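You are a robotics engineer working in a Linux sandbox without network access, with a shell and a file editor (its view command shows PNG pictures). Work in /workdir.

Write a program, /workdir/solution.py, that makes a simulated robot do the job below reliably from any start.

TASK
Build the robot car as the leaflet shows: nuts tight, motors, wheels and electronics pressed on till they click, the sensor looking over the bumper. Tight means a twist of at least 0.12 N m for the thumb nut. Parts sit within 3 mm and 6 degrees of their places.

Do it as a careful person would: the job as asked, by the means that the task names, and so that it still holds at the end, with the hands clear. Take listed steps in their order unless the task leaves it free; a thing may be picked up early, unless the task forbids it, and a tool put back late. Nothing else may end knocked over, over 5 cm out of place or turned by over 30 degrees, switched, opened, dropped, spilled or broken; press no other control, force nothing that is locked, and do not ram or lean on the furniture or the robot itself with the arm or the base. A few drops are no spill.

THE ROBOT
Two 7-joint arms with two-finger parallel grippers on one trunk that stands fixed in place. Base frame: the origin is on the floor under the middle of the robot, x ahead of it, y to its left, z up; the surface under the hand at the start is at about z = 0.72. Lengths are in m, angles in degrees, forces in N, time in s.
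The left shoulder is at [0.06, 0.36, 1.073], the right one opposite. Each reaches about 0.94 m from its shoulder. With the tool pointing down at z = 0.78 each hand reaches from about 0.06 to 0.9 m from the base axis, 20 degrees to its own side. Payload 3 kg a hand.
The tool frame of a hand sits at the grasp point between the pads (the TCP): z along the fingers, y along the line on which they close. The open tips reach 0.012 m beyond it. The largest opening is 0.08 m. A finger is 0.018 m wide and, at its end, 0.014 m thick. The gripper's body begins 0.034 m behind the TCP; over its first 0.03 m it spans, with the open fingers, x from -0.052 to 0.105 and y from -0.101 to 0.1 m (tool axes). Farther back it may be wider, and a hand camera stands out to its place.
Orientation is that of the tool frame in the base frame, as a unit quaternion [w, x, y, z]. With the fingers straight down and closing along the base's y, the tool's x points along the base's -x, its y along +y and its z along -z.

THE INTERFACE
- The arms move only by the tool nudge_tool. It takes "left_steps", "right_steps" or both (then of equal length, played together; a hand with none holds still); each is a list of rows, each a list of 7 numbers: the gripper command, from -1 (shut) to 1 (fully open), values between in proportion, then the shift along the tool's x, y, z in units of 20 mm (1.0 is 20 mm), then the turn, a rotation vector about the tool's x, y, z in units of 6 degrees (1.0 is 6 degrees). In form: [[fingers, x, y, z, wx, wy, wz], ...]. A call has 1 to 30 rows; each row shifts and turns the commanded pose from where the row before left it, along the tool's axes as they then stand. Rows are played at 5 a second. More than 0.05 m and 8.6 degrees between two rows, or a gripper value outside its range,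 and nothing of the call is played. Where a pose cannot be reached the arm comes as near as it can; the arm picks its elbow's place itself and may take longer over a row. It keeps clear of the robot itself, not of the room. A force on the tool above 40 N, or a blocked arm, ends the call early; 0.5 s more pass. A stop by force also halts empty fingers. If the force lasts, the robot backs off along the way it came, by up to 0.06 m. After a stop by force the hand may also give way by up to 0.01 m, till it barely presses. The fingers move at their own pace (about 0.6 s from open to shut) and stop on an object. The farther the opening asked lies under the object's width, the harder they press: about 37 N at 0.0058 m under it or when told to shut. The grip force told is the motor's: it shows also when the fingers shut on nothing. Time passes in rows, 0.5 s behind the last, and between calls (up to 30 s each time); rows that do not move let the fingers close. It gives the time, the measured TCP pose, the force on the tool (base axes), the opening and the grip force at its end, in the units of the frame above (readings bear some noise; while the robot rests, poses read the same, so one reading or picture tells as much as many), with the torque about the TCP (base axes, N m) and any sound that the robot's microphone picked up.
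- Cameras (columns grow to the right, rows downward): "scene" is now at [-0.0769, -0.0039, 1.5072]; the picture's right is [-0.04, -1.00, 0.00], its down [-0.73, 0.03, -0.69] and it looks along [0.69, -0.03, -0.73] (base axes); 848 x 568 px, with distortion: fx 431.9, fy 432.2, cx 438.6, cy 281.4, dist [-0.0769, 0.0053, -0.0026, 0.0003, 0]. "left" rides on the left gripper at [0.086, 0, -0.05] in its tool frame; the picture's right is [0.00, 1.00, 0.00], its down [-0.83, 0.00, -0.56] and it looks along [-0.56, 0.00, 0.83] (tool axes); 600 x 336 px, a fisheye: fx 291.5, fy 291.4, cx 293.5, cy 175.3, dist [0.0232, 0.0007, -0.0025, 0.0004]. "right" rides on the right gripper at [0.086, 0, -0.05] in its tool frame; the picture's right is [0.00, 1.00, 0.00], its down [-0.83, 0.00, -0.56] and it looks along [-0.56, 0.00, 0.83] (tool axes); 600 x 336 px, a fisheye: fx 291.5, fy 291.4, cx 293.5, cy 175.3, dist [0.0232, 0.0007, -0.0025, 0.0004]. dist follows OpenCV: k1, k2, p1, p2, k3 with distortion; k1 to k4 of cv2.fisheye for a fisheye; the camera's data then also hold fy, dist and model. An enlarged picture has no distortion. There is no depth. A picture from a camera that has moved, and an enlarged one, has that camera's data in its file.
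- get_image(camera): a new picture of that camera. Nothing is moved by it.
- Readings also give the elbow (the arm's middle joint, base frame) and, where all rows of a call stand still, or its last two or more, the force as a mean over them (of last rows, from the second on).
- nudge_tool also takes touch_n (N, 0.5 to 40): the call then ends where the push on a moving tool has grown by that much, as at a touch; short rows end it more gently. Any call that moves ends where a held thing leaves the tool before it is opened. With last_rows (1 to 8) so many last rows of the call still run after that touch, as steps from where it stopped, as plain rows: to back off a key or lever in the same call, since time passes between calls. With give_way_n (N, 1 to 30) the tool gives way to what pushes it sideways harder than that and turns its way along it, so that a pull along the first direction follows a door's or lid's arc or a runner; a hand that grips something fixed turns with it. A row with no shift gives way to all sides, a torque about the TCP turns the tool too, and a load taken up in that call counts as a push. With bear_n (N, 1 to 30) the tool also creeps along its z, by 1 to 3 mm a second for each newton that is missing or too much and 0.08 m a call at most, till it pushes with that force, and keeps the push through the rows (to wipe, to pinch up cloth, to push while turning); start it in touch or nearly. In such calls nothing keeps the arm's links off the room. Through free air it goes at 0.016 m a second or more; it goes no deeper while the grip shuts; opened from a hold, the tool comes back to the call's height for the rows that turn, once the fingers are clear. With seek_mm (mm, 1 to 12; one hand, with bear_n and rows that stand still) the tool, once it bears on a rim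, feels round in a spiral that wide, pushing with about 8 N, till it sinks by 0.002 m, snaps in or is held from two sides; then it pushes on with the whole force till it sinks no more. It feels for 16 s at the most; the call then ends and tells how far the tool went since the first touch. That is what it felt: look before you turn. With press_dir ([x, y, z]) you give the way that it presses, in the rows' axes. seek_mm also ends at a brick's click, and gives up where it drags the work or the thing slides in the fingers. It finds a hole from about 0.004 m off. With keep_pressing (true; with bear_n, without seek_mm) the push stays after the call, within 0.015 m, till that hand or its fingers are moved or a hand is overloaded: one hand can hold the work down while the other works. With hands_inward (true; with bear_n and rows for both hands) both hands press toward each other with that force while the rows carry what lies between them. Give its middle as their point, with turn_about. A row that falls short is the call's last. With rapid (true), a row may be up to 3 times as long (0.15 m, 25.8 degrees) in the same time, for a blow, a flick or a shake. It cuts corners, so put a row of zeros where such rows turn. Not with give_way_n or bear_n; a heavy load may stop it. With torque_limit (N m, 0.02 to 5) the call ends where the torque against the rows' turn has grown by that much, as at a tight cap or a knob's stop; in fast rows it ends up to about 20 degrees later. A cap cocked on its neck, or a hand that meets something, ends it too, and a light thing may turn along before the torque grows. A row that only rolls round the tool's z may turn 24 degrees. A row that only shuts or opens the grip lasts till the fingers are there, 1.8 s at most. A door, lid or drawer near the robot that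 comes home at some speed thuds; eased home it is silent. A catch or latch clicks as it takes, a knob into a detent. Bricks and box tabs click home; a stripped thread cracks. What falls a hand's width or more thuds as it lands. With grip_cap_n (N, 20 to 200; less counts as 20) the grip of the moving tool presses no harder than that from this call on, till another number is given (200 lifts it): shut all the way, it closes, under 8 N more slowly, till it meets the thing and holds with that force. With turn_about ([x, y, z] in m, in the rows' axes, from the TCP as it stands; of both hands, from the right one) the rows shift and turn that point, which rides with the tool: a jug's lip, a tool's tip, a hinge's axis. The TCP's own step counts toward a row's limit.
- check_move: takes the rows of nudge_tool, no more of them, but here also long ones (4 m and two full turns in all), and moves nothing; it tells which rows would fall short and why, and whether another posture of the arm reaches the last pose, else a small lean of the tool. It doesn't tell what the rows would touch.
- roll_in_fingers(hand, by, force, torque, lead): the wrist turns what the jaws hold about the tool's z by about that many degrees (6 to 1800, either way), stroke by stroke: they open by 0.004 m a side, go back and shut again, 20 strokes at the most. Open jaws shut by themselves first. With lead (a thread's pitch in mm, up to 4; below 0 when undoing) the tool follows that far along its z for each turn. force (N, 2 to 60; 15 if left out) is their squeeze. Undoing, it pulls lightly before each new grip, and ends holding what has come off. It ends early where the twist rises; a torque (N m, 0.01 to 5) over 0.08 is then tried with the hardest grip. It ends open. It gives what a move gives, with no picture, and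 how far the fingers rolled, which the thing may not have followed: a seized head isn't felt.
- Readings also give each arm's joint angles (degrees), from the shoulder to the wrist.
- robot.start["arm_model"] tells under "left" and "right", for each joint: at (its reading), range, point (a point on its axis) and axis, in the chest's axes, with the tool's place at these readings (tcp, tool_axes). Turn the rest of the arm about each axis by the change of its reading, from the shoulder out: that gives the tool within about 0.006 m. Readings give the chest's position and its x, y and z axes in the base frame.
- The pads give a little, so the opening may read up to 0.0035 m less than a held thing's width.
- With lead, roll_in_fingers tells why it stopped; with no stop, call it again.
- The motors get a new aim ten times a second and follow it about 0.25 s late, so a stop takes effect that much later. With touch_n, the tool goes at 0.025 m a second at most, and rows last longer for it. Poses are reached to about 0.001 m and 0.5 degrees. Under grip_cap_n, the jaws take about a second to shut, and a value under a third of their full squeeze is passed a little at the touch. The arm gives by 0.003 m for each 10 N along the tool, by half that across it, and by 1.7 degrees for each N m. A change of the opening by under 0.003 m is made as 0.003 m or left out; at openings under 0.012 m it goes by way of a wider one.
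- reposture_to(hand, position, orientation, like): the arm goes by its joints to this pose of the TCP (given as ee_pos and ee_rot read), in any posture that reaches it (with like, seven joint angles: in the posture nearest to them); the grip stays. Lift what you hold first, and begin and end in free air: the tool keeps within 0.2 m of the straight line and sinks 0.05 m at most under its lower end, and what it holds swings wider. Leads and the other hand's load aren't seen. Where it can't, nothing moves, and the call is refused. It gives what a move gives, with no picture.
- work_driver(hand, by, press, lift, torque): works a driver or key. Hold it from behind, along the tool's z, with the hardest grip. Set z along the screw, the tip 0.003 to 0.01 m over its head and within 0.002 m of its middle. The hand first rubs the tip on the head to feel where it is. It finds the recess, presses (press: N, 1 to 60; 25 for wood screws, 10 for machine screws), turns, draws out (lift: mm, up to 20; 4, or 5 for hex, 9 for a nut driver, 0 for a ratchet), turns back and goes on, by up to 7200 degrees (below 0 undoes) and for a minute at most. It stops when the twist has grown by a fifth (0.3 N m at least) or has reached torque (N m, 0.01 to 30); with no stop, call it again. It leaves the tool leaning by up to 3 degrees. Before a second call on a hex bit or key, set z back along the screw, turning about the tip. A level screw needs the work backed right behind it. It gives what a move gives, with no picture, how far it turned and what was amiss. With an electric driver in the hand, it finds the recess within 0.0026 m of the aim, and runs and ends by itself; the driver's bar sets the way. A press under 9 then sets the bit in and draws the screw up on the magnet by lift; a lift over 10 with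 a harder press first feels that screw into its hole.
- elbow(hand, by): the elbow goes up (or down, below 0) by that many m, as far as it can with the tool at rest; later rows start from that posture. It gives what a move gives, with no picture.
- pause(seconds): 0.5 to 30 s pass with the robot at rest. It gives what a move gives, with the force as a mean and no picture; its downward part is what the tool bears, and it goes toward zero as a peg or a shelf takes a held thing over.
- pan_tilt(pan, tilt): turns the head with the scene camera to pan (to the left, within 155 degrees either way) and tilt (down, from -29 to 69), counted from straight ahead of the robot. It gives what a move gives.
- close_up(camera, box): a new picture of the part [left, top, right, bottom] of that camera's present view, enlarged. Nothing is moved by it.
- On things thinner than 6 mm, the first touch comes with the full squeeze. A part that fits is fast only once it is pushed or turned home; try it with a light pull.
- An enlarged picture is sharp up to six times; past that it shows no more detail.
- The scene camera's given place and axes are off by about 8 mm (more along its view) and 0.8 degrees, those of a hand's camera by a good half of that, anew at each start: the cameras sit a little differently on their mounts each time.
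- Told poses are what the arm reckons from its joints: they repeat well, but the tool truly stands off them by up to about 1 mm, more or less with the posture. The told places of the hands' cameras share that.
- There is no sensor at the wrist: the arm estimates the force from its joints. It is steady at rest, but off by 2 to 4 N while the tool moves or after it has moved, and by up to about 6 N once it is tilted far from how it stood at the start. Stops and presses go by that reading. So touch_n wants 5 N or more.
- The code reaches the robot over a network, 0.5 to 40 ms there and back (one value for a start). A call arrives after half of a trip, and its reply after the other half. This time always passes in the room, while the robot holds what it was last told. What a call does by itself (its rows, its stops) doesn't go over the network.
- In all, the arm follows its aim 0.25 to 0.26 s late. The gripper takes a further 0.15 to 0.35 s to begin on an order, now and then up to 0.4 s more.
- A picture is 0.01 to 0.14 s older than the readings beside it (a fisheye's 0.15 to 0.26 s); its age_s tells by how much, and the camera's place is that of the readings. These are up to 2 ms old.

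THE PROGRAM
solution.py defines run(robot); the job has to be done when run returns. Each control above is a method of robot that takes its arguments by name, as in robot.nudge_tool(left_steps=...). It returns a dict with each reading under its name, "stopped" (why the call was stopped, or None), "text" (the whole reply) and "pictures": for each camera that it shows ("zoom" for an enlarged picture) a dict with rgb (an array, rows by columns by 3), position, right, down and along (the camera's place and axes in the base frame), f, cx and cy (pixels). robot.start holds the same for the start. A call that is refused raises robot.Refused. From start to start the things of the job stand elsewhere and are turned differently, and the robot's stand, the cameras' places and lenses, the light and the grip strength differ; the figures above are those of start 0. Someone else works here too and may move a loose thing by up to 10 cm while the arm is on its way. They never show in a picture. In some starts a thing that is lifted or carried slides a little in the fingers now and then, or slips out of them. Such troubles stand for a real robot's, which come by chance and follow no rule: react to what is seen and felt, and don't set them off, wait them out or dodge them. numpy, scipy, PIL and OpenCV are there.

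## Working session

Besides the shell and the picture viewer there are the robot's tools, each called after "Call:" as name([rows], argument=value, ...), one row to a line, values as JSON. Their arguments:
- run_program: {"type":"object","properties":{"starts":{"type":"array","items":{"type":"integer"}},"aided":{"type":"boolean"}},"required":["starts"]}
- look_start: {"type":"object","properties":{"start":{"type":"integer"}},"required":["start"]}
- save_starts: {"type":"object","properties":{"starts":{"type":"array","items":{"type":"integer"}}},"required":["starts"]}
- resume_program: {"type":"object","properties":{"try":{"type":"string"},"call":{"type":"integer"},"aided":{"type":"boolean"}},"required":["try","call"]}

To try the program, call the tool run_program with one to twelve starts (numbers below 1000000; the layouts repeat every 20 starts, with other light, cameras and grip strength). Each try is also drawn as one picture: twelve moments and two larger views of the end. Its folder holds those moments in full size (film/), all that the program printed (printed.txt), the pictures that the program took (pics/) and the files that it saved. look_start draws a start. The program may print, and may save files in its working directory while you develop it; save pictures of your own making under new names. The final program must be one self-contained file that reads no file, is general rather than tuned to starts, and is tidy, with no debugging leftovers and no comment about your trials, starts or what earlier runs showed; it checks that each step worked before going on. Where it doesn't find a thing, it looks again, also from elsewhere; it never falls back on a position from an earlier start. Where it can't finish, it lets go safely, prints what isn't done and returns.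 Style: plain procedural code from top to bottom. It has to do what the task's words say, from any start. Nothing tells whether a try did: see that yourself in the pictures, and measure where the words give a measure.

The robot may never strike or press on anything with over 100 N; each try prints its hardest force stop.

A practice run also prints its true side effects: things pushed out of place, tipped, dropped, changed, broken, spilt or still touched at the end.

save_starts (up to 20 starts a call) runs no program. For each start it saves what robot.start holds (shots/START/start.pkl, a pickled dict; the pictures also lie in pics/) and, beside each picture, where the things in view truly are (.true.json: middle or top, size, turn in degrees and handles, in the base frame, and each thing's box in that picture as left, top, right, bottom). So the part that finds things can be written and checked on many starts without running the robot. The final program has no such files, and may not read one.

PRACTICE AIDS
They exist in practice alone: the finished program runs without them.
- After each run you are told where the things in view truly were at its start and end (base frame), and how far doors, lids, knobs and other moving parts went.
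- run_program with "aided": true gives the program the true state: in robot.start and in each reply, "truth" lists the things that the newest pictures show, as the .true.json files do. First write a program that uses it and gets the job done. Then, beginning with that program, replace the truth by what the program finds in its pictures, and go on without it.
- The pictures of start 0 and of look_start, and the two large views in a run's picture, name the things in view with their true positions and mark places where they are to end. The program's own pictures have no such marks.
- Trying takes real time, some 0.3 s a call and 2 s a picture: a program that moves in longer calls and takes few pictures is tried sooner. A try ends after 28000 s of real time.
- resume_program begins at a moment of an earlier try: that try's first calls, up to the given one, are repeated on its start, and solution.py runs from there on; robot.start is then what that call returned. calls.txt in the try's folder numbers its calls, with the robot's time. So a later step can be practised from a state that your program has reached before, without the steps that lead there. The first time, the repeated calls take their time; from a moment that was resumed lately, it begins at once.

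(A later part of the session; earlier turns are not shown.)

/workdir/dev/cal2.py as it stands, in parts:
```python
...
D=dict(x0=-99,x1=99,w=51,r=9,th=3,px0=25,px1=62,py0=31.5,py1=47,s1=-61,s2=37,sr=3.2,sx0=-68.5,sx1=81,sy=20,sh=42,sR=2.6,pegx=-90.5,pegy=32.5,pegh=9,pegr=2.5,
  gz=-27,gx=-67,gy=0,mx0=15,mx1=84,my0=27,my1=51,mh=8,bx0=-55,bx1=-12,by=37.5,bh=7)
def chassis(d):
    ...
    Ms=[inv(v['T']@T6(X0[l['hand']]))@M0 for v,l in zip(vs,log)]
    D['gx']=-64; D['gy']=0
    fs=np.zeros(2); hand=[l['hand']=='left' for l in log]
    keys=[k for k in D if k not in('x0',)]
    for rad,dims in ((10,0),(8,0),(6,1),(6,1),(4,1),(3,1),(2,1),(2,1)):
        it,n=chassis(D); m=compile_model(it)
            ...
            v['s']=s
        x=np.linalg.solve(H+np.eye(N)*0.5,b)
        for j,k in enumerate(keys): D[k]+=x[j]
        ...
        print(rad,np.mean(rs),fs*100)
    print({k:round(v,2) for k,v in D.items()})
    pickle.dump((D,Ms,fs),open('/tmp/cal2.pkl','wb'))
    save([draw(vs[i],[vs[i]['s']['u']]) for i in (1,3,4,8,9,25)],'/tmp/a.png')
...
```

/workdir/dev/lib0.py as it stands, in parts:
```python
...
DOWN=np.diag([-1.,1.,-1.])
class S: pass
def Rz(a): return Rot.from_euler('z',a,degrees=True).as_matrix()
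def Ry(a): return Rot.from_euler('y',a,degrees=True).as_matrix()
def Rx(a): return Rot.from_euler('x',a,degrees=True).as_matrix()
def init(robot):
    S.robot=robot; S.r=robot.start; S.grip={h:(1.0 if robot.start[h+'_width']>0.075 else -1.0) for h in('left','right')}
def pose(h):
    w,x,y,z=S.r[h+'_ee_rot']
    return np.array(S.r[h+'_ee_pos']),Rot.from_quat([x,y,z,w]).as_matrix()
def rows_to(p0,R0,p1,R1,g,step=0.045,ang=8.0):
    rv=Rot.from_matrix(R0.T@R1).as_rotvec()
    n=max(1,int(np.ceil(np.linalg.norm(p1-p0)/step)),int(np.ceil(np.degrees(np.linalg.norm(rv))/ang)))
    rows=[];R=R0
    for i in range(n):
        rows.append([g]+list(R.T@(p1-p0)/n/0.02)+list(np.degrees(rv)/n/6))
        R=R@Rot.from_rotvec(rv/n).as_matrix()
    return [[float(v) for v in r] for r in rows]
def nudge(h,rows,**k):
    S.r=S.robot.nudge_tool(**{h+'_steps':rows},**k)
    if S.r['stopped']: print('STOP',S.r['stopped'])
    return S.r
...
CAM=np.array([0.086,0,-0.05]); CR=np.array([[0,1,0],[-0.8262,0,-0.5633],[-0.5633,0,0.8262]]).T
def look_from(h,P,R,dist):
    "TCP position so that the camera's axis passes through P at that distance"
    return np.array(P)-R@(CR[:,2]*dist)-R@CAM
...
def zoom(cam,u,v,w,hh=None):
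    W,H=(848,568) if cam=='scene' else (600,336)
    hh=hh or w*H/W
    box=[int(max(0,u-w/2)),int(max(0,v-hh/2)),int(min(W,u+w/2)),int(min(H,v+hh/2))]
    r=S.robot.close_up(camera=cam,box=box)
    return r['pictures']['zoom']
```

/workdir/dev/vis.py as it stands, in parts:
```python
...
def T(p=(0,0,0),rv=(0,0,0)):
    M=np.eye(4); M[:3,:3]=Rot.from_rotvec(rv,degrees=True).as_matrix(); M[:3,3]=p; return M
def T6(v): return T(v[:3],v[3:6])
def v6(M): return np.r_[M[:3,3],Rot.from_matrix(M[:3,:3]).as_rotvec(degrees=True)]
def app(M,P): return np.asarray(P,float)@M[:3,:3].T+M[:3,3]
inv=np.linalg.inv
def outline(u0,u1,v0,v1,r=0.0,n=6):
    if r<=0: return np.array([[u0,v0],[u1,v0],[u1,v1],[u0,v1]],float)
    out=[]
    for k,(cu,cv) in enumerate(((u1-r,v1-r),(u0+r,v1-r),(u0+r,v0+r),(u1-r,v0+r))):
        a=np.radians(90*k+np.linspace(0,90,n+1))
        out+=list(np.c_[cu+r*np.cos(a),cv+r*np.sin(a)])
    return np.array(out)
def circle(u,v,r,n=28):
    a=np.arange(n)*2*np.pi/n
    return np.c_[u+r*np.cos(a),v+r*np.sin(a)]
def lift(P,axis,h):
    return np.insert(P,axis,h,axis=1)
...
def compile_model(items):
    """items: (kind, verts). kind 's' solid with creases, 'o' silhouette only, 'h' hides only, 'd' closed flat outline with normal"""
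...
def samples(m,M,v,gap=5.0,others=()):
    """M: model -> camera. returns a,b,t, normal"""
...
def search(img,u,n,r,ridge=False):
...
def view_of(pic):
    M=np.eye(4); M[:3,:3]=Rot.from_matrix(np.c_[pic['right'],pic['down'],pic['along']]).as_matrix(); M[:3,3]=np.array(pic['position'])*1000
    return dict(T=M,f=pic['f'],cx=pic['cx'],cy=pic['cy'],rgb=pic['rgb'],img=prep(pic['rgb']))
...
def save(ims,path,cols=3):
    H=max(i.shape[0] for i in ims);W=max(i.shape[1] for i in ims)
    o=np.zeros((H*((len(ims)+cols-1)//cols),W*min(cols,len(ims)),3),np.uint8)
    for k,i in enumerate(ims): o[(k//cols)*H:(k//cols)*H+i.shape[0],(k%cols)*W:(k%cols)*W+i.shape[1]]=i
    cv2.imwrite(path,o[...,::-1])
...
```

View /tmp/a.png

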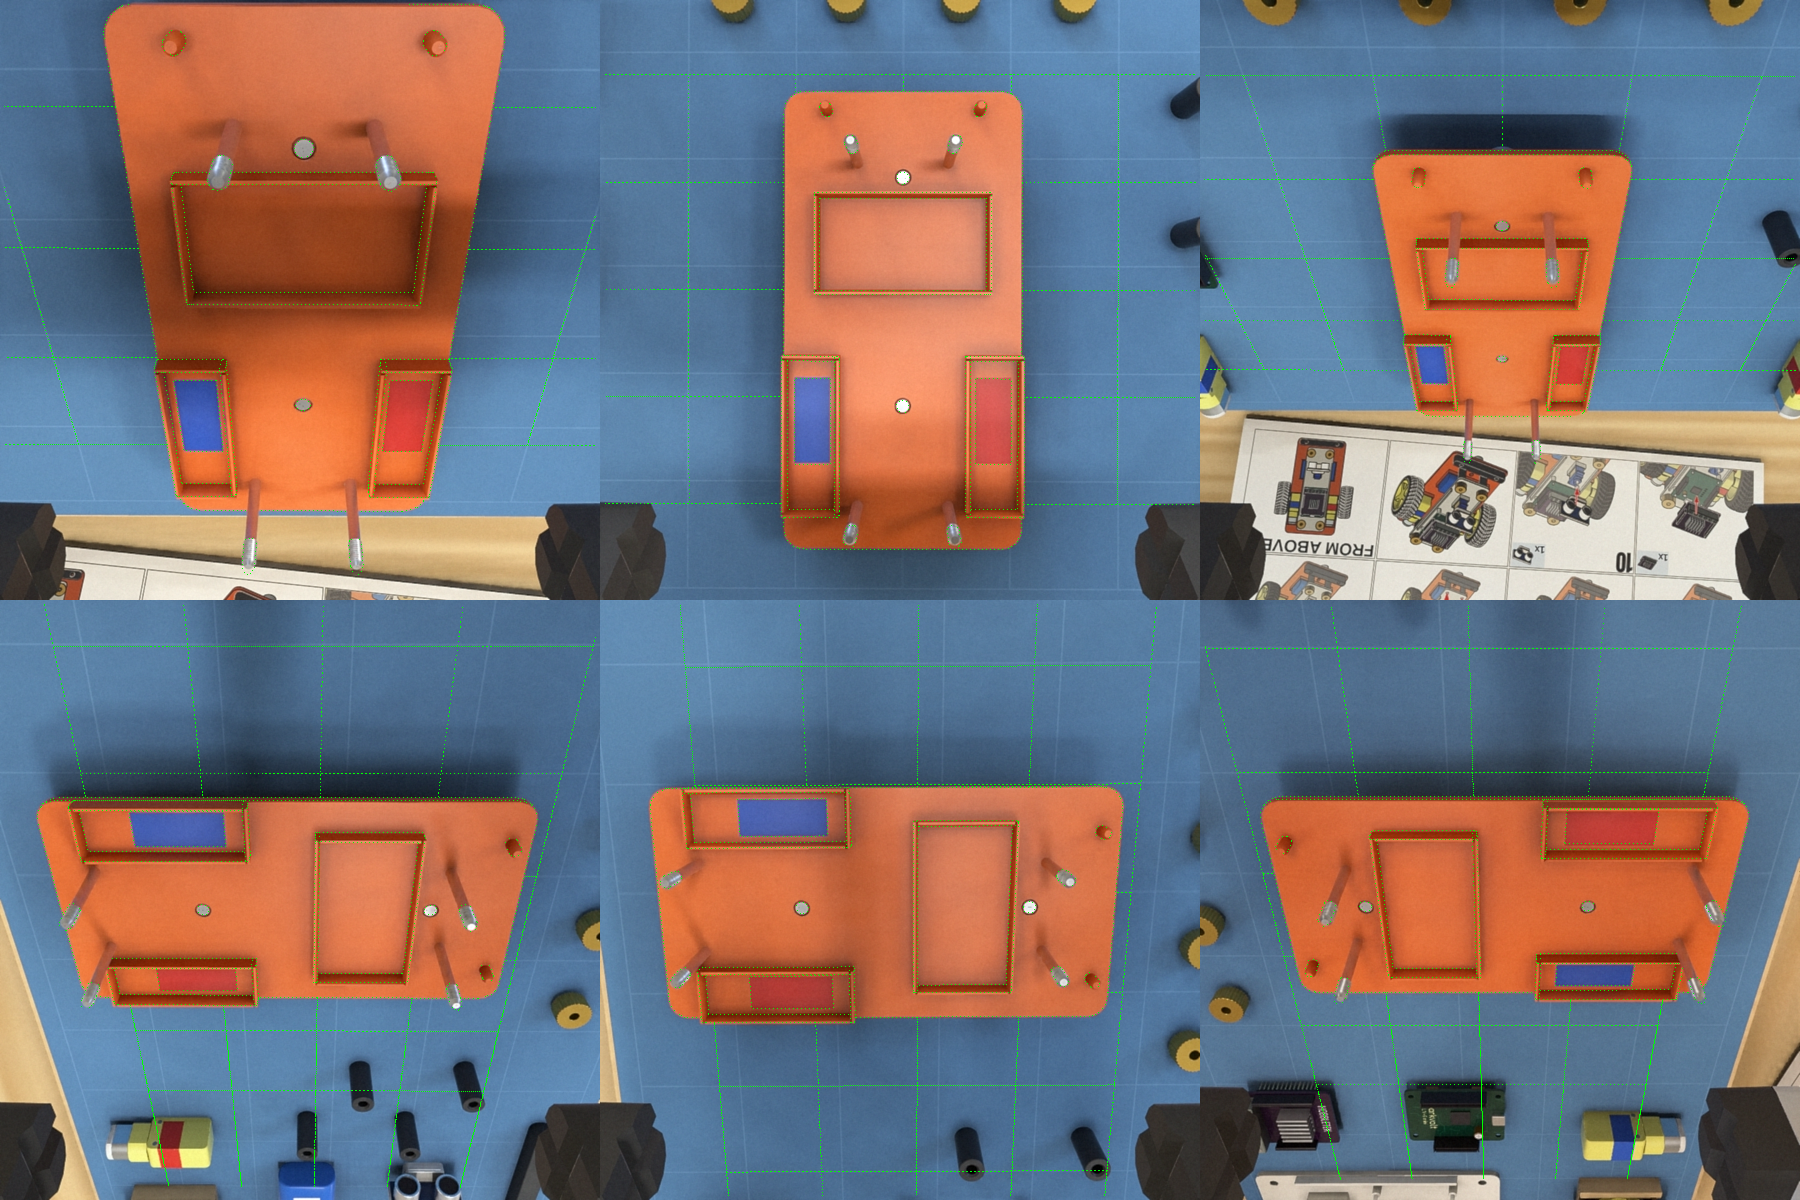

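```bash
cd /workdir; python3 - <<'EOF'
s=open('dev/cal2.py').read()
s=s.replace("    D['gx']=-64; D['gy']=0\n","    D,Ms,fs=pickle.load(open('/tmp/cal2.pkl','rb')); D['gx']-=10.7; fs*=0\n")
s=s.replace("((10,0),(8,0),(6,1),(6,1),(4,1),(3,1),(2,1),(2,1))","((6,1),(6,1),(6,1),(5,1),(4,1),(4,1),(3,1),(3,1),(3,1),(2,1),(2,1),(2,1),(2,1),(2,1))")
s=s.replace("pickle.dump((D,Ms,fs),open('/tmp/cal2.pkl','wb'))","pickle.dump((D,Ms,fs),open('/workdir/dev/cal2b.pkl','wb'))").replace("round(v,2)","round(float(v),2)").replace("np.eye(N)*0.5","np.eye(N)*0.05")
open('dev/cal2.py','w').write(s)
EOF
export OMP_NUM_THREADS=1 OPENBLAS_NUM_THREADS=1; time python3 dev/cal2.py
```

```text
6 0.9098703929156622 [0. 0.]
6 0.5955526780157967 [0. 0.]
6 0.5598684395875239 [0. 0.]
5 0.4915184309699763 [0. 0.]
4 0.43116091818663277 [0.25 0.32]
4 0.426214780979557 [0.31 0.39]
3 0.3675093272098922 [0.31 0.41]
3 0.3643445287473618 [0.31 0.41]
3 0.3630409663149736 [0.31 0.41]
2 0.2936516648543414 [0.29 0.4 ]
2 0.2895092365250159 [0.28 0.39]
2 0.28727672583998737 [0.27 0.38]
2 0.2851379376045396 [0.27 0.37]
2 0.28334807785883875 [0.27 0.37]
{'x0': -99.0, 'x1': 93.17, 'w': 50.04, 'r': 8.36, 'th': 3.45, 'px0': 21.36, 'px1': 57.32, 'py0': 30.54, 'py1': 45.5, 's1': -62.92, 's2': 33.12, 'sr': 2.57, 'sx0': -68.89, 'sx1': 75.28, 'sy': 19.01, 'sh': 39.33, 'sR': 2.45, 'pegx': -90.92, 'pegy': 32.01, 'pegh': 8.5, 'pegr': 2.41, 'gz': -27.71, 'gx': -77.21, 'gy': -0.01, 'mx0': 11.79, 'mx1': 77.81, 'my0': 26.46, 'my1': 50.38, 'mh': 3.88, 'bx0': -55.83, 'bx1': -13.89, 'by': 36.42, 'bh': 2.7}
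[  0.32  -0.7   -3.03   0.07  -0.09  -0.15 533.95 -59.24 768.18   0.04  -0.04  -0.  ]
ch_0_0_0_0.26        [-0.21 -0.1  -0.03  0.    0.08  0.  ]
ch_0_0_0_0.2         [-0.09  0.1   0.15 -0.02  0.05  0.01]
ch_0_20_0_0.26       [ 0.19 -0.01 -0.23 -0.   -0.05 -0.  ]
ch_0_34_0_0.26       [-0.29  0.19  0.18  0.02 -0.34 -0.  ]
ch_0_-15_0_0.3       [ 0.25 -0.19 -0.15 -0.    0.13  0.01]
ch_0_10_20_0.26      [0.13 0.15 0.   0.01 0.06 0.01]
ch_0_10_-20_0.26     [ 0.16 -0.26  0.24  0.03  0.11  0.02]
ch_45_0_0_0.26       [ 0.19  0.02 -0.02  0.02  0.07 -0.01]
ch_90_0_0_0.26       [ 0.09  0.02  0.1   0.   -0.08 -0.04]
ch_90_20_0_0.26      [-0.18 -0.07 -0.08  0.06 -0.06  0.  ]
ch_-45_0_0_0.26      [ 0.09 -0.14 -0.06 -0.02  0.08  0.01]
ch_-90_0_0_0.26      [ 0.09  0.17 -0.12 -0.04 -0.03  0.  ]
ch_-90_20_0_0.26     [-0.15 -0.05 -0.1  -0.07 -0.1  -0.02]
ch_0_0_0_0.26        [-0.27  0.17  0.1   0.01  0.08  0.  ]
[  4.06  -1.11 -10.53  -0.2    0.06   0.01 534.29 -60.32 767.95   0.    -0.03   0.07]
ch_0_0_0_0.26        [-0.08 -0.09 -0.01  0.01  0.1   0.  ]
ch_0_0_0_0.2         [-0.22  0.07  0.43 -0.    0.06  0.01]
ch_0_20_0_0.26       [-0.03  0.06 -0.09  0.03 -0.1  -0.01]
ch_0_34_0_0.26       [-0.29 -0.15  0.1  -0.04 -0.37 -0.  ]
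ch_0_-15_0_0.3       [ 0.03  0.17 -0.14 -0.01  0.12  0.02]
ch_0_10_20_0.26      [ 0.35  0.14 -0.03 -0.    0.09 -0.01]
ch_0_10_-20_0.26     [ 0.2  -0.05 -0.15  0.01  0.1  -0.01]
ch_45_0_0_0.26       [-0.15 -0.13 -0.08  0.03  0.08  0.01]
ch_90_0_0_0.26       [ 0.04  0.06  0.01  0.01 -0.1  -0.03]
ch_90_20_0_0.26      [ 0.08 -0.04 -0.11  0.07 -0.06  0.  ]
ch_-45_0_0_0.26      [0.18 0.13 0.14 0.   0.09 0.02]
ch_-90_0_0_0.26      [-0.04 -0.04  0.01 -0.03 -0.03 -0.01]
ch_-90_20_0_0.26     [-0.08 -0.05 -0.13 -0.08 -0.08 -0.  ]
ch_0_0_0_0.26        [-0.01 -0.06  0.07 -0.    0.09  0.02]
real	0m32.436s
user	0m31.892s
sys	0m0.596s
```

```bash
cd /workdir; cat >> dev/lib0.py <<'EOF'
S.cmd={}
def cmove(h,p,R=None,g=None,step=0.045,hold=0,**k):
    if h not in S.cmd: S.cmd[h]=pose(h)
    p0,R0=S.cmd[h]
    if R is None: R=R0
    if g is not None: S.grip[h]=g
    rows=rows_to(p0,R0,np.array(p,float),R,S.grip[h],step)+[[S.grip[h],0,0,0,0,0,0]]*hold
    while rows:
        nudge(h,rows[:30],**k); rows=rows[30:]
    S.cmd[h]=(np.array(p,float),R)
    return S.r
def zoom_at(h,P,size):
    p,R=pose(h); c=(R@CR).T@(np.array(P)-p-R@CAM)
    r=np.hypot(c[0],c[1]); t=np.arctan2(r,c[2])
    u,v=293.5+291.5*t*c[0]/(r+1e-9),175.3+291.5*t*c[1]/(r+1e-9)
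    return zoom(h,u,v,max(100,291.5*size/np.linalg.norm(c)))
EOF
cat > dev/e4.py <<'EOF'
def run(robot):
    init(robot)
    T0=time.time()
    log=[]
    def err(h,p,R):
        p1,R1=pose(h); return np.round((p1-p)*1000,2),np.round(np.degrees(Rot.from_matrix(R1@R.T).as_rotvec()),2),np.round(p1*1000,1)
    cmove('left',[0.45,0.45,1.05],DOWN)
    h='right'
    p=np.array([0.5,-0.06,0.9]); rng=np.random.default_rng(0)
    cmove(h,p,DOWN,hold=3); print('arrive',*err(h,p,DOWN))
    for i in range(16):
        d=rng.uniform(2,6,3)*rng.choice([-1,1],3)/1000; p=p+d
        cmove(h,p,DOWN,hold=2); print(np.round(d*1000,2),*err(h,p,DOWN))
    for i in range(16):
        d=np.array([0.25,0.25,0.25])/1000; p=p+d
        cmove(h,p,DOWN,hold=2); print(np.round(d*1000,2),*err(h,p,DOWN))
    for i in range(8):
        a=rng.uniform(-3,3,3); R=Rot.from_rotvec(a,degrees=True).as_matrix()@DOWN
        cmove(h,p,R,hold=2); print('rot',np.round(a,2),*err(h,p,R),S.r['right_ee_rot'])
    for box in ([0,0,100,100],[400,200,500,300],[243,125,343,225],[250,150,300,200],[200,100,400,150],[243,236,343,336],[0,0,600,336]):
        z=robot.close_up(camera=h,box=box); print(box,z['text'],{k:(v if k!='rgb' else v.shape) for k,v in z['pictures']['zoom'].items()})
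    z=robot.get_image(camera=h); print({k:(v if k!='rgb' else v.shape) for k,v in z['pictures'][h].items()})
    def view(h,P,yaw,tilt,roll,d,w,name):
        R=Rz(yaw)@DOWN@Ry(tilt)@Rx(roll)
        cmove(h,look_from(h,P,R,d),R,hold=2)
        p=zoom(h,293,175,max(100,w/d*291))
        log.append(dict(name=name,view=(yaw,tilt,roll),hand=h,pic=p,r={k:v for k,v in S.r.items() if k!='pictures'}))
        e=err(h,*S.cmd[h])
        if np.abs(e[0]).max()>2: print(name,yaw,tilt,e)
    C=[0.53,-0.06,0.765]
    parts=dict(left=[('wheel',[0.611,0.208,0.773],.11),('motor',[0.612,0.125,0.751],.08),('battery',[0.522,0.195,0.749],.09),('servo',[0.447,0.232,0.755],.06),('sensor',[0.45,0.168,0.758],.07),
                     ('bumper',[0.377,0.165,0.747],.11),('spacer',[0.432,0.07,0.753],.05),('nut',[0.385,0.018,0.745],.05)],
               right=[('deck',[0.445,-0.328,0.745],.19),('deckF',[0.41,-0.328,0.745],.1),('deckR',[0.49,-0.328,0.745],.1),('board',[0.502,-0.23,0.75],.08),('shield',[0.405,-0.23,0.75],.08),('chF',[0.47,-0.06,0.78],.11),('chR',[0.58,-0.06,0.78],.12)])
    for h in ('right','left'):
        for yaw,tilt,roll,d in ((0,0,0,.26),(0,25,0,.24),(0,10,20,.26),(0,10,-20,.26),(60,0,0,.26),(-60,0,0,.26),(0,-10,0,.26)):
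            view(h,C,yaw,tilt,roll,d,0.23,'cal')
        for yaw,tilt in ((0,34.3),(0,0),(0,-22),(90,-22),(90,5),(-90,5),(-90,-22)):
            for name,P,w in parts[h]:
                view(h,P,yaw,tilt,0,0.22,w,name)
        cmove(h,[0.45,0.45 if h=='left' else -0.45,1.05],DOWN)
    pickle.dump(log,open('log.pkl','wb'))
EOF
cat dev/lib0.py dev/e4.py > solution.py
```

```text
(no output)
```

Call:
run_program(starts=[8])

```text
start 8: the program ran to its end; ended at 263 s after 290 calls; force stops 0; side effects: none; picture: runs/006_start8/film.png
truly, at the start (base frame, m): battery pack middle [0.522, 0.195, 0.749], turned -90.0 degrees; bumper bar middle [0.377, 0.165, 0.747], turned -90.0 degrees; upper deck middle [0.445, -0.328, 0.749], turned -90.0 degrees; deck spacer middle [0.522, 0.115, 0.753], turned -90.0 degrees; deck spacer middle [0.492, 0.07, 0.753], turned -90.0 degrees; deck spacer middle [0.462, 0.115, 0.753], turned -90.0 degrees; deck spacer middle [0.432, 0.07, 0.753], turned -90.0 degrees; red banded motor middle [0.612, 0.125, 0.751], turned -90.0 degrees; car wheel middle [0.611, 0.208, 0.773], turned -180.0 degrees; blue banded motor middle [0.612, -0.245, 0.751], turned -90.0 degrees; car wheel middle [0.611, -0.328, 0.773], turned 0.0 degrees; thumb nut middle [0.385, 0.018, 0.745], turned -90.0 degrees; thumb nut middle [0.385, -0.034, 0.745], turned -90.0 degrees; thumb nut middle [0.385, -0.086, 0.745], turned -90.0 degrees; thumb nut middle [0.385, -0.138, 0.745], turned -90.0 degrees; control board middle [0.502, -0.23, 0.752], turned -90.0 degrees
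truly, at the end (base frame, m): battery pack middle [0.522, 0.195, 0.749], turned -90.0 degrees; bumper bar middle [0.377, 0.165, 0.747], turned -90.0 degrees; upper deck middle [0.445, -0.328, 0.749], turned -90.0 degrees; deck spacer middle [0.522, 0.115, 0.753], turned -90.0 degrees; deck spacer middle [0.492, 0.07, 0.753], turned -90.0 degrees; deck spacer middle [0.462, 0.115, 0.753], turned -90.0 degrees; deck spacer middle [0.432, 0.07, 0.753], turned -90.0 degrees; red banded motor middle [0.612, 0.125, 0.751], turned -90.0 degrees; car wheel middle [0.611, 0.208, 0.773], turned -180.0 degrees; blue banded motor middle [0.612, -0.245, 0.751], turned -90.0 degrees; car wheel middle [0.611, -0.328, 0.773], turned 0.0 degrees; thumb nut middle [0.385, 0.018, 0.745], turned -90.0 degrees; thumb nut middle [0.385, -0.034, 0.745], turned -90.0 degrees; thumb nut middle [0.385, -0.086, 0.745], turned -90.0 degrees; thumb nut middle [0.385, -0.138, 0.745], turned -90.0 degrees; control board middle [0.502, -0.23, 0.752], turned -90.0 degrees
), array([ 0.1 ,  0.11, -0.14]), array([ 474.1, -411.8,  851.8]))
deckF 90 -22 (array([29.4 ,  0.62, -1.36]), array([ 0.1 , -0.05, -0.17]), array([ 439.4, -411.9,  851.6]))
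STOP stopped in row 3 (right hand): the arm was blocked; the commanded pose is now the measured one
deckR 90 -22 (array([-3.9 , -1.18, -0.86]), array([ 0.17,  0.35, -0.1 ]), array([ 486.1, -413.7,  852.1]))
board 90 -22 (array([-3.6 , -0.28, -1.46]), array([ 0.25,  0.27, -0.11]), array([ 498.4, -314.8,  856.5]))
shield 90 -22 (array([-3.6 , -0.08, -0.86]), array([ 0.25,  0.27, -0.11]), array([ 401.4, -314.6,  857.1]))
chF 90 -22 (array([-3.  ,  0.62, -0.26]), array([ 0.25,  0.27, -0.11]), array([ 467. , -143.9,  887.7]))
chR 90 -22 (array([-2.6 , -0.58, -1.26]), array([ 0.19,  0.33, -0.02]), array([ 577.4, -145.1,  886.7]))
deck 90 5 (array([-4.4 ,  0.2 , -1.37]), array([ 0.3 , -0.01, -0.24]), array([ 440.6, -354.1,  878.2]))
deckF 90 5 (array([-3.5 ,  0.2 , -0.97]), array([ 0.3 , -0.01, -0.24]), array([ 406.5, -354.1,  878.6]))
deckR 90 5 (array([-3.3 , -0.7 , -1.37]), array([ 0.3 , -0.01, -0.24]), array([ 486.7, -355. ,  878.2]))
board 90 5 (array([-3.  , -0.2 , -0.77]), array([ 0.3 , -0.01, -0.24]), array([ 499. , -256.5,  883.8]))
shield 90 5 (array([-3.5 ,  0.2 , -0.97]), array([ 0.3 ,  0.15, -0.25]), array([ 401.5, -256.1,  883.6]))
chR 90 5 (array([-2.1 , -1.4 , -1.27]), array([ 0.3 ,  0.31, -0.26]), array([577.9, -87.7, 913.3]))
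deck -90 5 (array([-3.  , -0.7 , -1.37]), array([ 0.43,  0.26, -0.31]), array([ 442. , -302.4,  878.2]))
deckF -90 5 (array([-3.3 , -0.1 , -0.67]), array([ 0.43,  0.26, -0.31]), array([ 406.7, -301.8,  878.9]))
deckR -90 5 (array([-3.  , -0.9 , -1.17]), array([ 0.43,  0.25, -0.23]), array([ 487. , -302.6,  878.4]))
board -90 5 (array([-3.2 , -0.7 , -0.77]), array([ 0.43,  0.26, -0.31]), array([ 498.8, -204.4,  883.8]))
shield -90 5 (array([-2.9 ,  0.6 , -0.97]), array([ 0.43,  0.25, -0.23]), array([ 402.1, -203.1,  883.6]))
deck -90 -22 (array([-3.1 , -0.22, -1.16]), array([ 0.4 ,  0.16, -0.44]), array([ 441.9, -243.7,  851.8]))
deckF -90 -22 (array([-2.4 ,  0.08, -0.96]), array([ 0.4 ,  0.16, -0.44]), array([ 407.6, -243.4,  852. ]))
deckR -90 -22 (array([-2.7 , -0.22, -1.56]), array([ 0.4 ,  0.16, -0.44]), array([ 487.3, -243.7,  851.4]))
board -90 -22 (array([-2.5 , -0.62, -1.16]), array([ 0.4 ,  0.16, -0.44]), array([ 499.5, -146.1,  856.8]))
shield -90 -22 (array([-2.3 , -0.12, -0.46]), array([ 0.4 ,  0.16, -0.44]), array([ 402.7, -145.6,  857.5]))
```

```bash
cd /workdir; cat runs/006_start8/printed.txt | sed 's/array//g'
```

```text
arrive [-0.4 -0.8  0.3] [0. 0. 0.] [499.6 -60.8 900.3]
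[-4.55 -3.08 -2.16] [-0.05 -0.52 -0.04] [0. 0. 0.] [495.4 -63.6 897.8]
[5.65 4.43 4.92] [-0.3  -0.15  0.25] [0. 0. 0.] [500.8 -58.8 903. ]
[-5.74  5.26  2.01] [ 0.14 -0.21 -0.27] [0. 0. 0.] [495.5 -53.6 904.5]
[-4.92 -2.7   5.45] [-0.34 -0.11 -0.42] [0. 0. 0.] [490.1 -56.2 909.8]
[-3.2  -3.69 -2.11] [-0.05 -0.52 -0.3 ] [0. 0. 0.] [487.2 -60.3 907.8]
[ 4.59 -4.46  3.53] [ 0.27 -0.26  0.26] [0. 0. 0.] [492.1 -64.5 911.9]
[5.92 4.74 4.6 ] [-0.16 -1.   -0.14] [0. 0. 0.] [497.6 -60.5 916.1]
[-2.54 -4.89 -4.1 ] [-0.02 -0.41 -0.24] [0. 0. 0.] [495.2 -64.8 911.9]
[ 3.94 -5.56  5.74] [ 0.04 -1.05  0.02] [0. 0. 0.] [499.2 -71.  917.9]
[ 3.29  4.38 -3.35] [ 0.15 -0.63 -0.02] [0. 0. 0.] [502.6 -66.2 914.5]
[-5.56 -2.91 -4.49] [-0.09 -0.62 -0.03] [0. 0. 0.] [496.8 -69.1 910. ]
[ 5.15 -2.96 -5.51] [-0.34 -1.07 -0.13] [0. 0. 0.] [501.7 -72.5 904.4]
[3.34 2.6  3.8 ] [ 0.22 -0.87  0.37] [0. 0. 0.] [505.6 -69.7 908.7]
[-2.21  3.62 -2.79] [-0.27 -0.28  0.07] [0. 0. 0.] [502.9 -65.5 905.6]
[ 4.32 -3.19  4.69] [-0.09 -0.69 -0.12] [0. 0. 0.] [507.4 -69.1 910.1]
[3.46 2.42 4.52] [ 0.05 -0.51  0.16] [0. 0. 0.] [511.  -66.5 914.9]
[0.25 0.25 0.25] [-0.1  -0.76 -0.19] [0. 0. 0.] [511.1 -66.5 914.8]
[0.25 0.25 0.25] [-0.35 -1.01 -0.44] [0. 0. 0.] [511.1 -66.5 914.8]
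[0.25 0.25 0.25] [-0.5  -0.06 -0.79] [0. 0. 0.] [511.2 -65.3 914.7]
[0.25 0.25 0.25] [-0.45 -0.41 -0.44] [0. 0. 0.] [511.5 -65.4 915.3]
[0.25 0.25 0.25] [-0.7  -0.66 -0.69] [0. 0. 0.] [511.5 -65.4 915.3]
[0.25 0.25 0.25] [-0.95 -0.91 -0.94] [0. 0. 0.] [511.5 -65.4 915.3]
[0.25 0.25 0.25] [-0.1  -0.16 -0.29] [0. 0. 0.] [512.6 -64.4 916.2]
[0.25 0.25 0.25] [-0.35 -0.31 -0.54] [0. 0. 0.] [512.6 -64.3 916.2]
[0.25 0.25 0.25] [-0.6  -0.56 -0.79] [0. 0. 0.] [512.6 -64.3 916.2]
[0.25 0.25 0.25] [-0.85  0.09 -0.84] [0. 0. 0.] [512.6 -63.4 916.4]
[0.25 0.25 0.25] [-1.   -0.16 -0.99] [0. 0. 0.] [512.7 -63.4 916.5]
[0.25 0.25 0.25] [-0.85 -0.21 -0.64] [0. 0. 0.] [513.1 -63.2 917.1]
[0.25 0.25 0.25] [-1.   -0.46 -0.89] [0. 0. 0.] [513.2 -63.2 917.1]
[0.25 0.25 0.25] [-1.35  0.09 -1.34] [0. 0. 0.] [513.1 -62.4 916.9]
[0.25 0.25 0.25] [-0.6  -0.16 -0.49] [0. 0. 0.] [514.1 -62.4 918. ]
[0.25 0.25 0.25] [-0.85 -0.31 -0.74] [0. 0. 0.] [514.1 -62.3 918. ]
rot [-0.36  2.73 -0.  ] [-0.95  0.49 -1.34] [0.01 0.02 0.  ] [514.  -61.5 917.4] [-0.024, 0.0, 1.0, -0.003]
rot [-0.45  0.72  2.97] [-1.05  0.39 -0.84] [-0.01 -0.15  0.01] [513.9 -61.6 917.9] [-0.005, -0.026, 1.0, -0.004]
rot [ 2.69 -0.24  1.55] [-1.05  0.09 -0.64] [0.05 0.24 0.18] [513.9 -61.9 918.1] [0.0, -0.015, 1.0, 0.024]
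rot [-0.02  0.18  1.71] [-1.15  0.29 -0.74] [ 0.13 -0.06 -0.11] [513.8 -61.7 918. ] [-0.001, -0.014, 1.0, 0.001]
rot [-0.51  1.41  1.27] [-0.95  0.49 -0.94] [ 0.05  0.08 -0.01] [514.  -61.5 917.8] [-0.013, -0.011, 1.0, -0.004]
rot [ 2.59 -2.31  1.37] [-0.95  0.09 -0.34] [0.16 0.13 0.01] [514.  -61.9 918.4] [0.019, -0.012, 0.999, 0.024]
rot [ 2.56  2.81 -2.91] [-1.25  0.29 -0.24] [ 0.19 -0.06  0.04] [513.7 -61.7 918.5] [-0.024, 0.025, 0.999, 0.024]
rot [2.18 2.89 2.74] [-1.15  0.09 -1.34] [ 0.22 -0.01 -0.11] [513.8 -61.9 917.4] [-0.025, -0.023, 0.999, 0.021]
[0, 0, 100, 100] 1.12 times; it has an f, cx and cy of its own {'position': ([ 0.4305, -0.0675,  0.972 ]), 'right': ([-0.0447,  0.9981,  0.0415]), 'down': ([0.8536, 0.0166, 0.5206]), 'along': ([ 0.519 ,  0.0586, -0.8528]), 'f': 326.8, 'cx': 700.6, 'cy': 700.6, 'age_s': 0.181, 'rgb': (600, 600, 3)}
[400, 200, 500, 300] 3.91 times; it has an f, cx and cy of its own {'position': ([ 0.4305, -0.0675,  0.972 ]), 'right': ([-0.0447,  0.9981,  0.0415]), 'down': ([0.8536, 0.0166, 0.5206]), 'along': ([ 0.519 ,  0.0586, -0.8528]), 'f': 1139.1, 'cx': -435.3, 'cy': -63.3, 'age_s': 0.168, 'rgb': (600, 600, 3)}
[243, 125, 343, 225] 5.88 times; it has an f, cx and cy of its own {'position': ([ 0.4305, -0.0675,  0.972 ]), 'right': ([-0.0447,  0.9981,  0.0415]), 'down': ([0.8536, 0.0166, 0.5206]), 'along': ([ 0.519 ,  0.0586, -0.8528]), 'f': 1715.1, 'cx': 302.9, 'cy': 301.8, 'age_s': 0.188, 'rgb': (600, 600, 3)}
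[250, 150, 300, 200] 7.68 times; it has an f, cx and cy of its own {'position': ([ 0.4306, -0.0675,  0.972 ]), 'right': ([-0.0446,  0.9981,  0.0415]), 'down': ([0.8536, 0.0166, 0.5206]), 'along': ([ 0.519 ,  0.0586, -0.8528]), 'f': 2238.2, 'cx': 443.3, 'cy': 302.3, 'age_s': 0.174, 'rgb': (600, 600, 3)}
[200, 100, 400, 150] 2.83 times; it has an f, cx and cy of its own {'position': ([ 0.4306, -0.0675,  0.972 ]), 'right': ([-0.0446,  0.9981,  0.0415]), 'down': ([0.8536, 0.0165, 0.5206]), 'along': ([ 0.5191,  0.0586, -0.8527]), 'f': 823.9, 'cx': 278.8, 'cy': 449.2, 'age_s': 0.161, 'rgb': (600, 600, 3)}
[243, 236, 343, 336] 5.08 times; it has an f, cx and cy of its own {'position': ([ 0.4306, -0.0675,  0.9721]), 'right': ([-0.0446,  0.9981,  0.0415]), 'down': ([0.8536, 0.0165, 0.5207]), 'along': ([ 0.5191,  0.0586, -0.8527]), 'f': 1480.7, 'cx': 302.4, 'cy': -313.1, 'age_s': 0.158, 'rgb': (600, 600, 3)}
[0, 0, 600, 336] 0.48 times; it has an f, cx and cy of its own {'position': ([ 0.4306, -0.0675,  0.9721]), 'right': ([-0.0446,  0.9981,  0.0415]), 'down': ([0.8536, 0.0165, 0.5207]), 'along': ([ 0.5191,  0.0586, -0.8527]), 'f': 139.9, 'cx': 299.8, 'cy': 299.8, 'age_s': 0.168, 'rgb': (600, 600, 3)}
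{'position': ([ 0.4306, -0.0675,  0.9721]), 'right': ([-0.0446,  0.9981,  0.0415]), 'down': ([0.8536, 0.0165, 0.5207]), 'along': ([ 0.5191,  0.0586, -0.8527]), 'f': 291.5, 'cx': 293.5, 'cy': 175.3, 'fy': 291.4, 'dist': ([ 0.0232,  0.0007, -0.0025,  0.0004]), 'model': 'fisheye', 'age_s': 0.165, 'rgb': (336, 600, 3)}
deckF 0 -22 (([30.02,  0.6 , -0.66]), ([0.23, 0.32, 0.04]), ([ 355.5, -327.4,  852.3]))
deckR 0 -22 (([30.22,  0.2 , -0.96]), ([ 0.34, -0.15,  0.07]), ([ 435.7, -327.8,  852. ]))
board 0 -22 (([29.92,  0.3 , -1.46]), ([ 0.22, -0.01,  0.04]), ([ 447.4, -229.7,  856.5]))
shield 0 -22 (([30.62,  1.  ,  0.24]), ([-0.2 ,  0.32, -0.16]), ([ 351.1, -229. ,  858.2]))
chF 0 -22 (([30.02,  0.  , -1.56]), ([-0.2 ,  0.32, -0.16]), ([415.5, -60. , 886.4]))
chR 0 -22 (([30.02,  0.5 , -1.66]), ([ 0.  , -0.01,  0.  ]), ([525.5, -59.5, 886.3]))
deck 90 -22 (([29.1 ,  0.72, -1.16]), ([ 0.1 ,  0.11, -0.14]), ([ 474.1, -411.8,  851.8]))
deckF 90 -22 (([29.4 ,  0.62, -1.36]), ([ 0.1 , -0.05, -0.17]), ([ 439.4, -411.9,  851.6]))
STOP stopped in row 3 (right hand): the arm was blocked; the commanded pose is now the measured one
deckR 90 -22 (([-3.9 , -1.18, -0.86]), ([ 0.17,  0.35, -0.1 ]), ([ 486.1, -413.7,  852.1]))
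board 90 -22 (([-3.6 , -0.28, -1.46]), ([ 0.25,  0.27, -0.11]), ([ 498.4, -314.8,  856.5]))
shield 90 -22 (([-3.6 , -0.08, -0.86]), ([ 0.25,  0.27, -0.11]), ([ 401.4, -314.6,  857.1]))
chF 90 -22 (([-3.  ,  0.62, -0.26]), ([ 0.25,  0.27, -0.11]), ([ 467. , -143.9,  887.7]))
chR 90 -22 (([-2.6 , -0.58, -1.26]), ([ 0.19,  0.33, -0.02]), ([ 577.4, -145.1,  886.7]))
deck 90 5 (([-4.4 ,  0.2 , -1.37]), ([ 0.3 , -0.01, -0.24]), ([ 440.6, -354.1,  878.2]))
deckF 90 5 (([-3.5 ,  0.2 , -0.97]), ([ 0.3 , -0.01, -0.24]), ([ 406.5, -354.1,  878.6]))
deckR 90 5 (([-3.3 , -0.7 , -1.37]), ([ 0.3 , -0.01, -0.24]), ([ 486.7, -355. ,  878.2]))
board 90 5 (([-3.  , -0.2 , -0.77]), ([ 0.3 , -0.01, -0.24]), ([ 499. , -256.5,  883.8]))
shield 90 5 (([-3.5 ,  0.2 , -0.97]), ([ 0.3 ,  0.15, -0.25]), ([ 401.5, -256.1,  883.6]))
chR 90 5 (([-2.1 , -1.4 , -1.27]), ([ 0.3 ,  0.31, -0.26]), ([577.9, -87.7, 913.3]))
deck -90 5 (([-3.  , -0.7 , -1.37]), ([ 0.43,  0.26, -0.31]), ([ 442. , -302.4,  878.2]))
deckF -90 5 (([-3.3 , -0.1 , -0.67]), ([ 0.43,  0.26, -0.31]), ([ 406.7, -301.8,  878.9]))
deckR -90 5 (([-3.  , -0.9 , -1.17]), ([ 0.43,  0.25, -0.23]), ([ 487. , -302.6,  878.4]))
board -90 5 (([-3.2 , -0.7 , -0.77]), ([ 0.43,  0.26, -0.31]), ([ 498.8, -204.4,  883.8]))
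shield -90 5 (([-2.9 ,  0.6 , -0.97]), ([ 0.43,  0.25, -0.23]), ([ 402.1, -203.1,  883.6]))
deck -90 -22 (([-3.1 , -0.22, -1.16]), ([ 0.4 ,  0.16, -0.44]), ([ 441.9, -243.7,  851.8]))
deckF -90 -22 (([-2.4 ,  0.08, -0.96]), ([ 0.4 ,  0.16, -0.44]), ([ 407.6, -243.4,  852. ]))
deckR -90 -22 (([-2.7 , -0.22, -1.56]), ([ 0.4 ,  0.16, -0.44]), ([ 487.3, -243.7,  851.4]))
board -90 -22 (([-2.5 , -0.62, -1.16]), ([ 0.4 ,  0.16, -0.44]), ([ 499.5, -146.1,  856.8]))
shield -90 -22 (([-2.3 , -0.12, -0.46]), ([ 0.4 ,  0.16, -0.44]), ([ 402.7, -145.6,  857.5]))
```

```bash
cd /workdir; cat > dev/meas.py <<'EOF'
import os; os.environ['OMP_NUM_THREADS']='1'; os.environ['OPENBLAS_NUM_THREADS']='1'
import sys; sys.path.insert(0,'/workdir/dev')
from vis import *
np.set_printoptions(precision=2,suppress=True,linewidth=200)
UP=(0,0,1)
def ring(x,y,r,z): return ('d',lift(circle(x,y,r),2,z),UP)
def patch(x0,x1,y0,y1,z): return ('d',lift(outline(x0,x1,y0,y1),2,z),UP)
def bundle(model,D,vs,M0,free,sched,sig=(0.15,0.03),grid=None,gap=4,verbose=True,fitM=()):
    """model(D)-> items. each view has Tc (camera in base). views get small private corrections"""
    D=dict(D); keys=list(free); M0=M0.copy()
    dl=[np.zeros(6) for v in vs]
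    for rad in sched:
        it=model(type('G',(),D)); m=compile_model(it)
        dV=np.array([(np.vstack([i[1] for i in model(type('G',(),{**D,k:D[k]+.01}))])-m['V'])/.01 for k in keys]).reshape(len(keys),len(m['V']),3)
        K=len(keys); N=K+6+6*len(vs); H=np.zeros((N,N)); b=np.zeros(N); rs=[]
        for i,v in enumerate(vs):
            M=inv(v['Tc'])@M0@T6(dl[i])
            s=samples(m,M,v,gap); v['s']=s
            if len(s['u'])==0: continue
            off,g=search(v['img'],s['u'],s['n'],rad)
            w=np.clip(g/15,0,1)**2/(1+(off/(rad/4))**2)/0.5**2/4
            Pc=app(M,s['P']); z=Pc[:,2]; nn=s['n']
            dm=v['f']*np.c_[nn[:,0]/z,nn[:,1]/z,-(nn*Pc[:,:2]).sum(1)/z**2]@M[:3,:3]
            J=np.zeros((len(z),N)); o=K+6+6*i
            J[:,o:o+3]=dm; J[:,o+3:o+6]=np.cross(s['P'],dm)*np.pi/180
            for a in fitM: J[:,K+a]=J[:,o+a]
            dP=dV[:,m['a'][s['e']]]*(1-s['t'])[None,:,None]+dV[:,m['b'][s['e']]]*s['t'][None,:,None]
            J[:,:K]=(dP*dm).sum(2).T
            H+=J.T@(J*w[:,None]); b+=J.T@(w*off); rs.append(np.sqrt((w*off**2).sum()/w.sum()))
            pw=np.r_[[sig[0]**-2]*3,[sig[1]**-2]*3]; H[o:o+6,o:o+6]+=np.diag(pw); b[o:o+6]-=pw*dl[i]
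        x=np.linalg.solve(H+np.eye(N)*2,b)
        for j,k in enumerate(keys): D[k]+=x[j]
        M0=M0@T6(x[K:K+6])
        for i in range(len(vs)): dl[i]=dl[i]+x[K+6+6*i:][:6]
    if verbose:
        print('rms',np.round(np.mean(rs),2),'pose',v6(M0),{k:round(float(D[k]),2) for k in keys})
        print('   view shifts',np.array(dl)[:,:3].std(0))
    return D,M0,dl
def handeye(vs,m,M0,X,fs=0,ridge_from=10**6,sched=(24,24,16,12,8,6,4,3,2,2)):
    X=X.copy();M0=M0.copy()
    for rad in sched:
        H=np.zeros((13,13)); b=np.zeros(13); rs=[]
        for v in vs:
            v['f']=v['f0']*(1+fs); v['Tc']=v['T']@X
            M=inv(v['Tc'])@M0; s=samples(m,M,v,4); v['s']=s
            off,g=search(v['img'],s['u'],s['n'],rad)
            gr=m['item'][s['e']]>=ridge_from
            o2,g2=search(v['img'],s['u'],s['n'],rad,True); off=np.where(gr,o2,off); g=np.where(gr,g2*2,g)
            w=np.clip(g/15,0,1)**2/(1+(off/(rad/4))**2)
            Pc=app(M,s['P']); z=Pc[:,2]; nn=s['n']
            dn=v['f']*np.c_[nn[:,0]/z,nn[:,1]/z,-(nn*Pc[:,:2]).sum(1)/z**2]; dm=dn@M[:3,:3]
            J=np.c_[dm,np.cross(s['P'],dm)*np.pi/180,-dn,-np.cross(Pc,dn)*np.pi/180,(nn*Pc[:,:2]).sum(1)/z*v['f']/100*(rad<=4)]
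            H+=J.T@(J*w[:,None]); b+=J.T@(w*off); rs.append(np.sqrt((w*off**2).sum()/w.sum()))
        x=np.linalg.solve(H+np.eye(13)*1,b); M0=M0@T6(x[:6]); X=X@T6(x[6:12]); fs+=x[12]/100
    print('handeye',v6(X),'f%',round(fs*100,2),'chassis',v6(M0),'rms',np.array(rs))
    return X,M0,fs
def load(path):
    log=pickle.load(open(path,'rb')); out=[]
    for l in log:
        v=view_of(l['pic']); v['f0']=v['f']; v.update({k:l[k] for k in l if k!='pic'}); out.append(v)
    return out
EOF
cat > dev/cal3.py <<'EOF'
from meas import *
import cal2
D,_,_=pickle.load(open('/workdir/dev/cal2b.pkl','rb'))
it,n=cal2.chassis(D); m=compile_model(it)
vs=load('/workdir/runs/006_start8/log.pkl')
X0=dict(right=[0.32,-0.7,-3.03,0.07,-0.09,-0.15],left=[4.06,-1.11,-10.53,-0.2,0.06,0.01]); out={}
for h in X0:
    out[h]=handeye([v for v in vs if v['hand']==h and v['name']=='cal'],m,T((534,-59.7,768)),T6(X0[h]),ridge_from=n,sched=(6,4,4,3,3,2,2,2))
pickle.dump(out,open('/workdir/dev/cal3.pkl','wb'))
EOF
cd dev; python3 cal3.py; cat > m8.py <<'EOF'
from meas import *
cal=pickle.load(open('/workdir/dev/cal3.pkl','rb'))
VS=load('/workdir/runs/006_start8/log.pkl')
TRUE=T((534,-60,768))
for v in VS:
    X,M0,fs=cal[v['hand']]; v['f']=v['f0']*(1+fs); v['Tc']=TRUE@inv(M0)@v['T']@X
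def get(*names): return [v for v in VS if v['name'] in names]
if __name__=='__main__':
    for n in sys.argv[1:]:
        save([(255*(v['rgb']/255.)**.75).astype(np.uint8)[50:550,50:550] for v in get(n)],f'/tmp/{n}.png',4)
EOF
python3 m8.py wheel motor battery servo sensor bumper spacer nut deckF deckR board shield chF chR
```

```text
handeye [ 0.02 -0.46 -2.11  0.17 -0.01 -0.2 ] f% 0.15 chassis [534.14 -59.35 767.52   0.08   0.03   0.08] rms [0.44 0.46 0.32 0.41 0.46 0.44 0.37]
handeye [ 4.43 -1.06 -9.84 -0.18 -0.04  0.09] f% 0.14 chassis [534.45 -60.43 767.89  -0.04   0.08  -0.03] rms [0.46 0.38 0.35 0.32 0.38 0.38 0.5 ]
```

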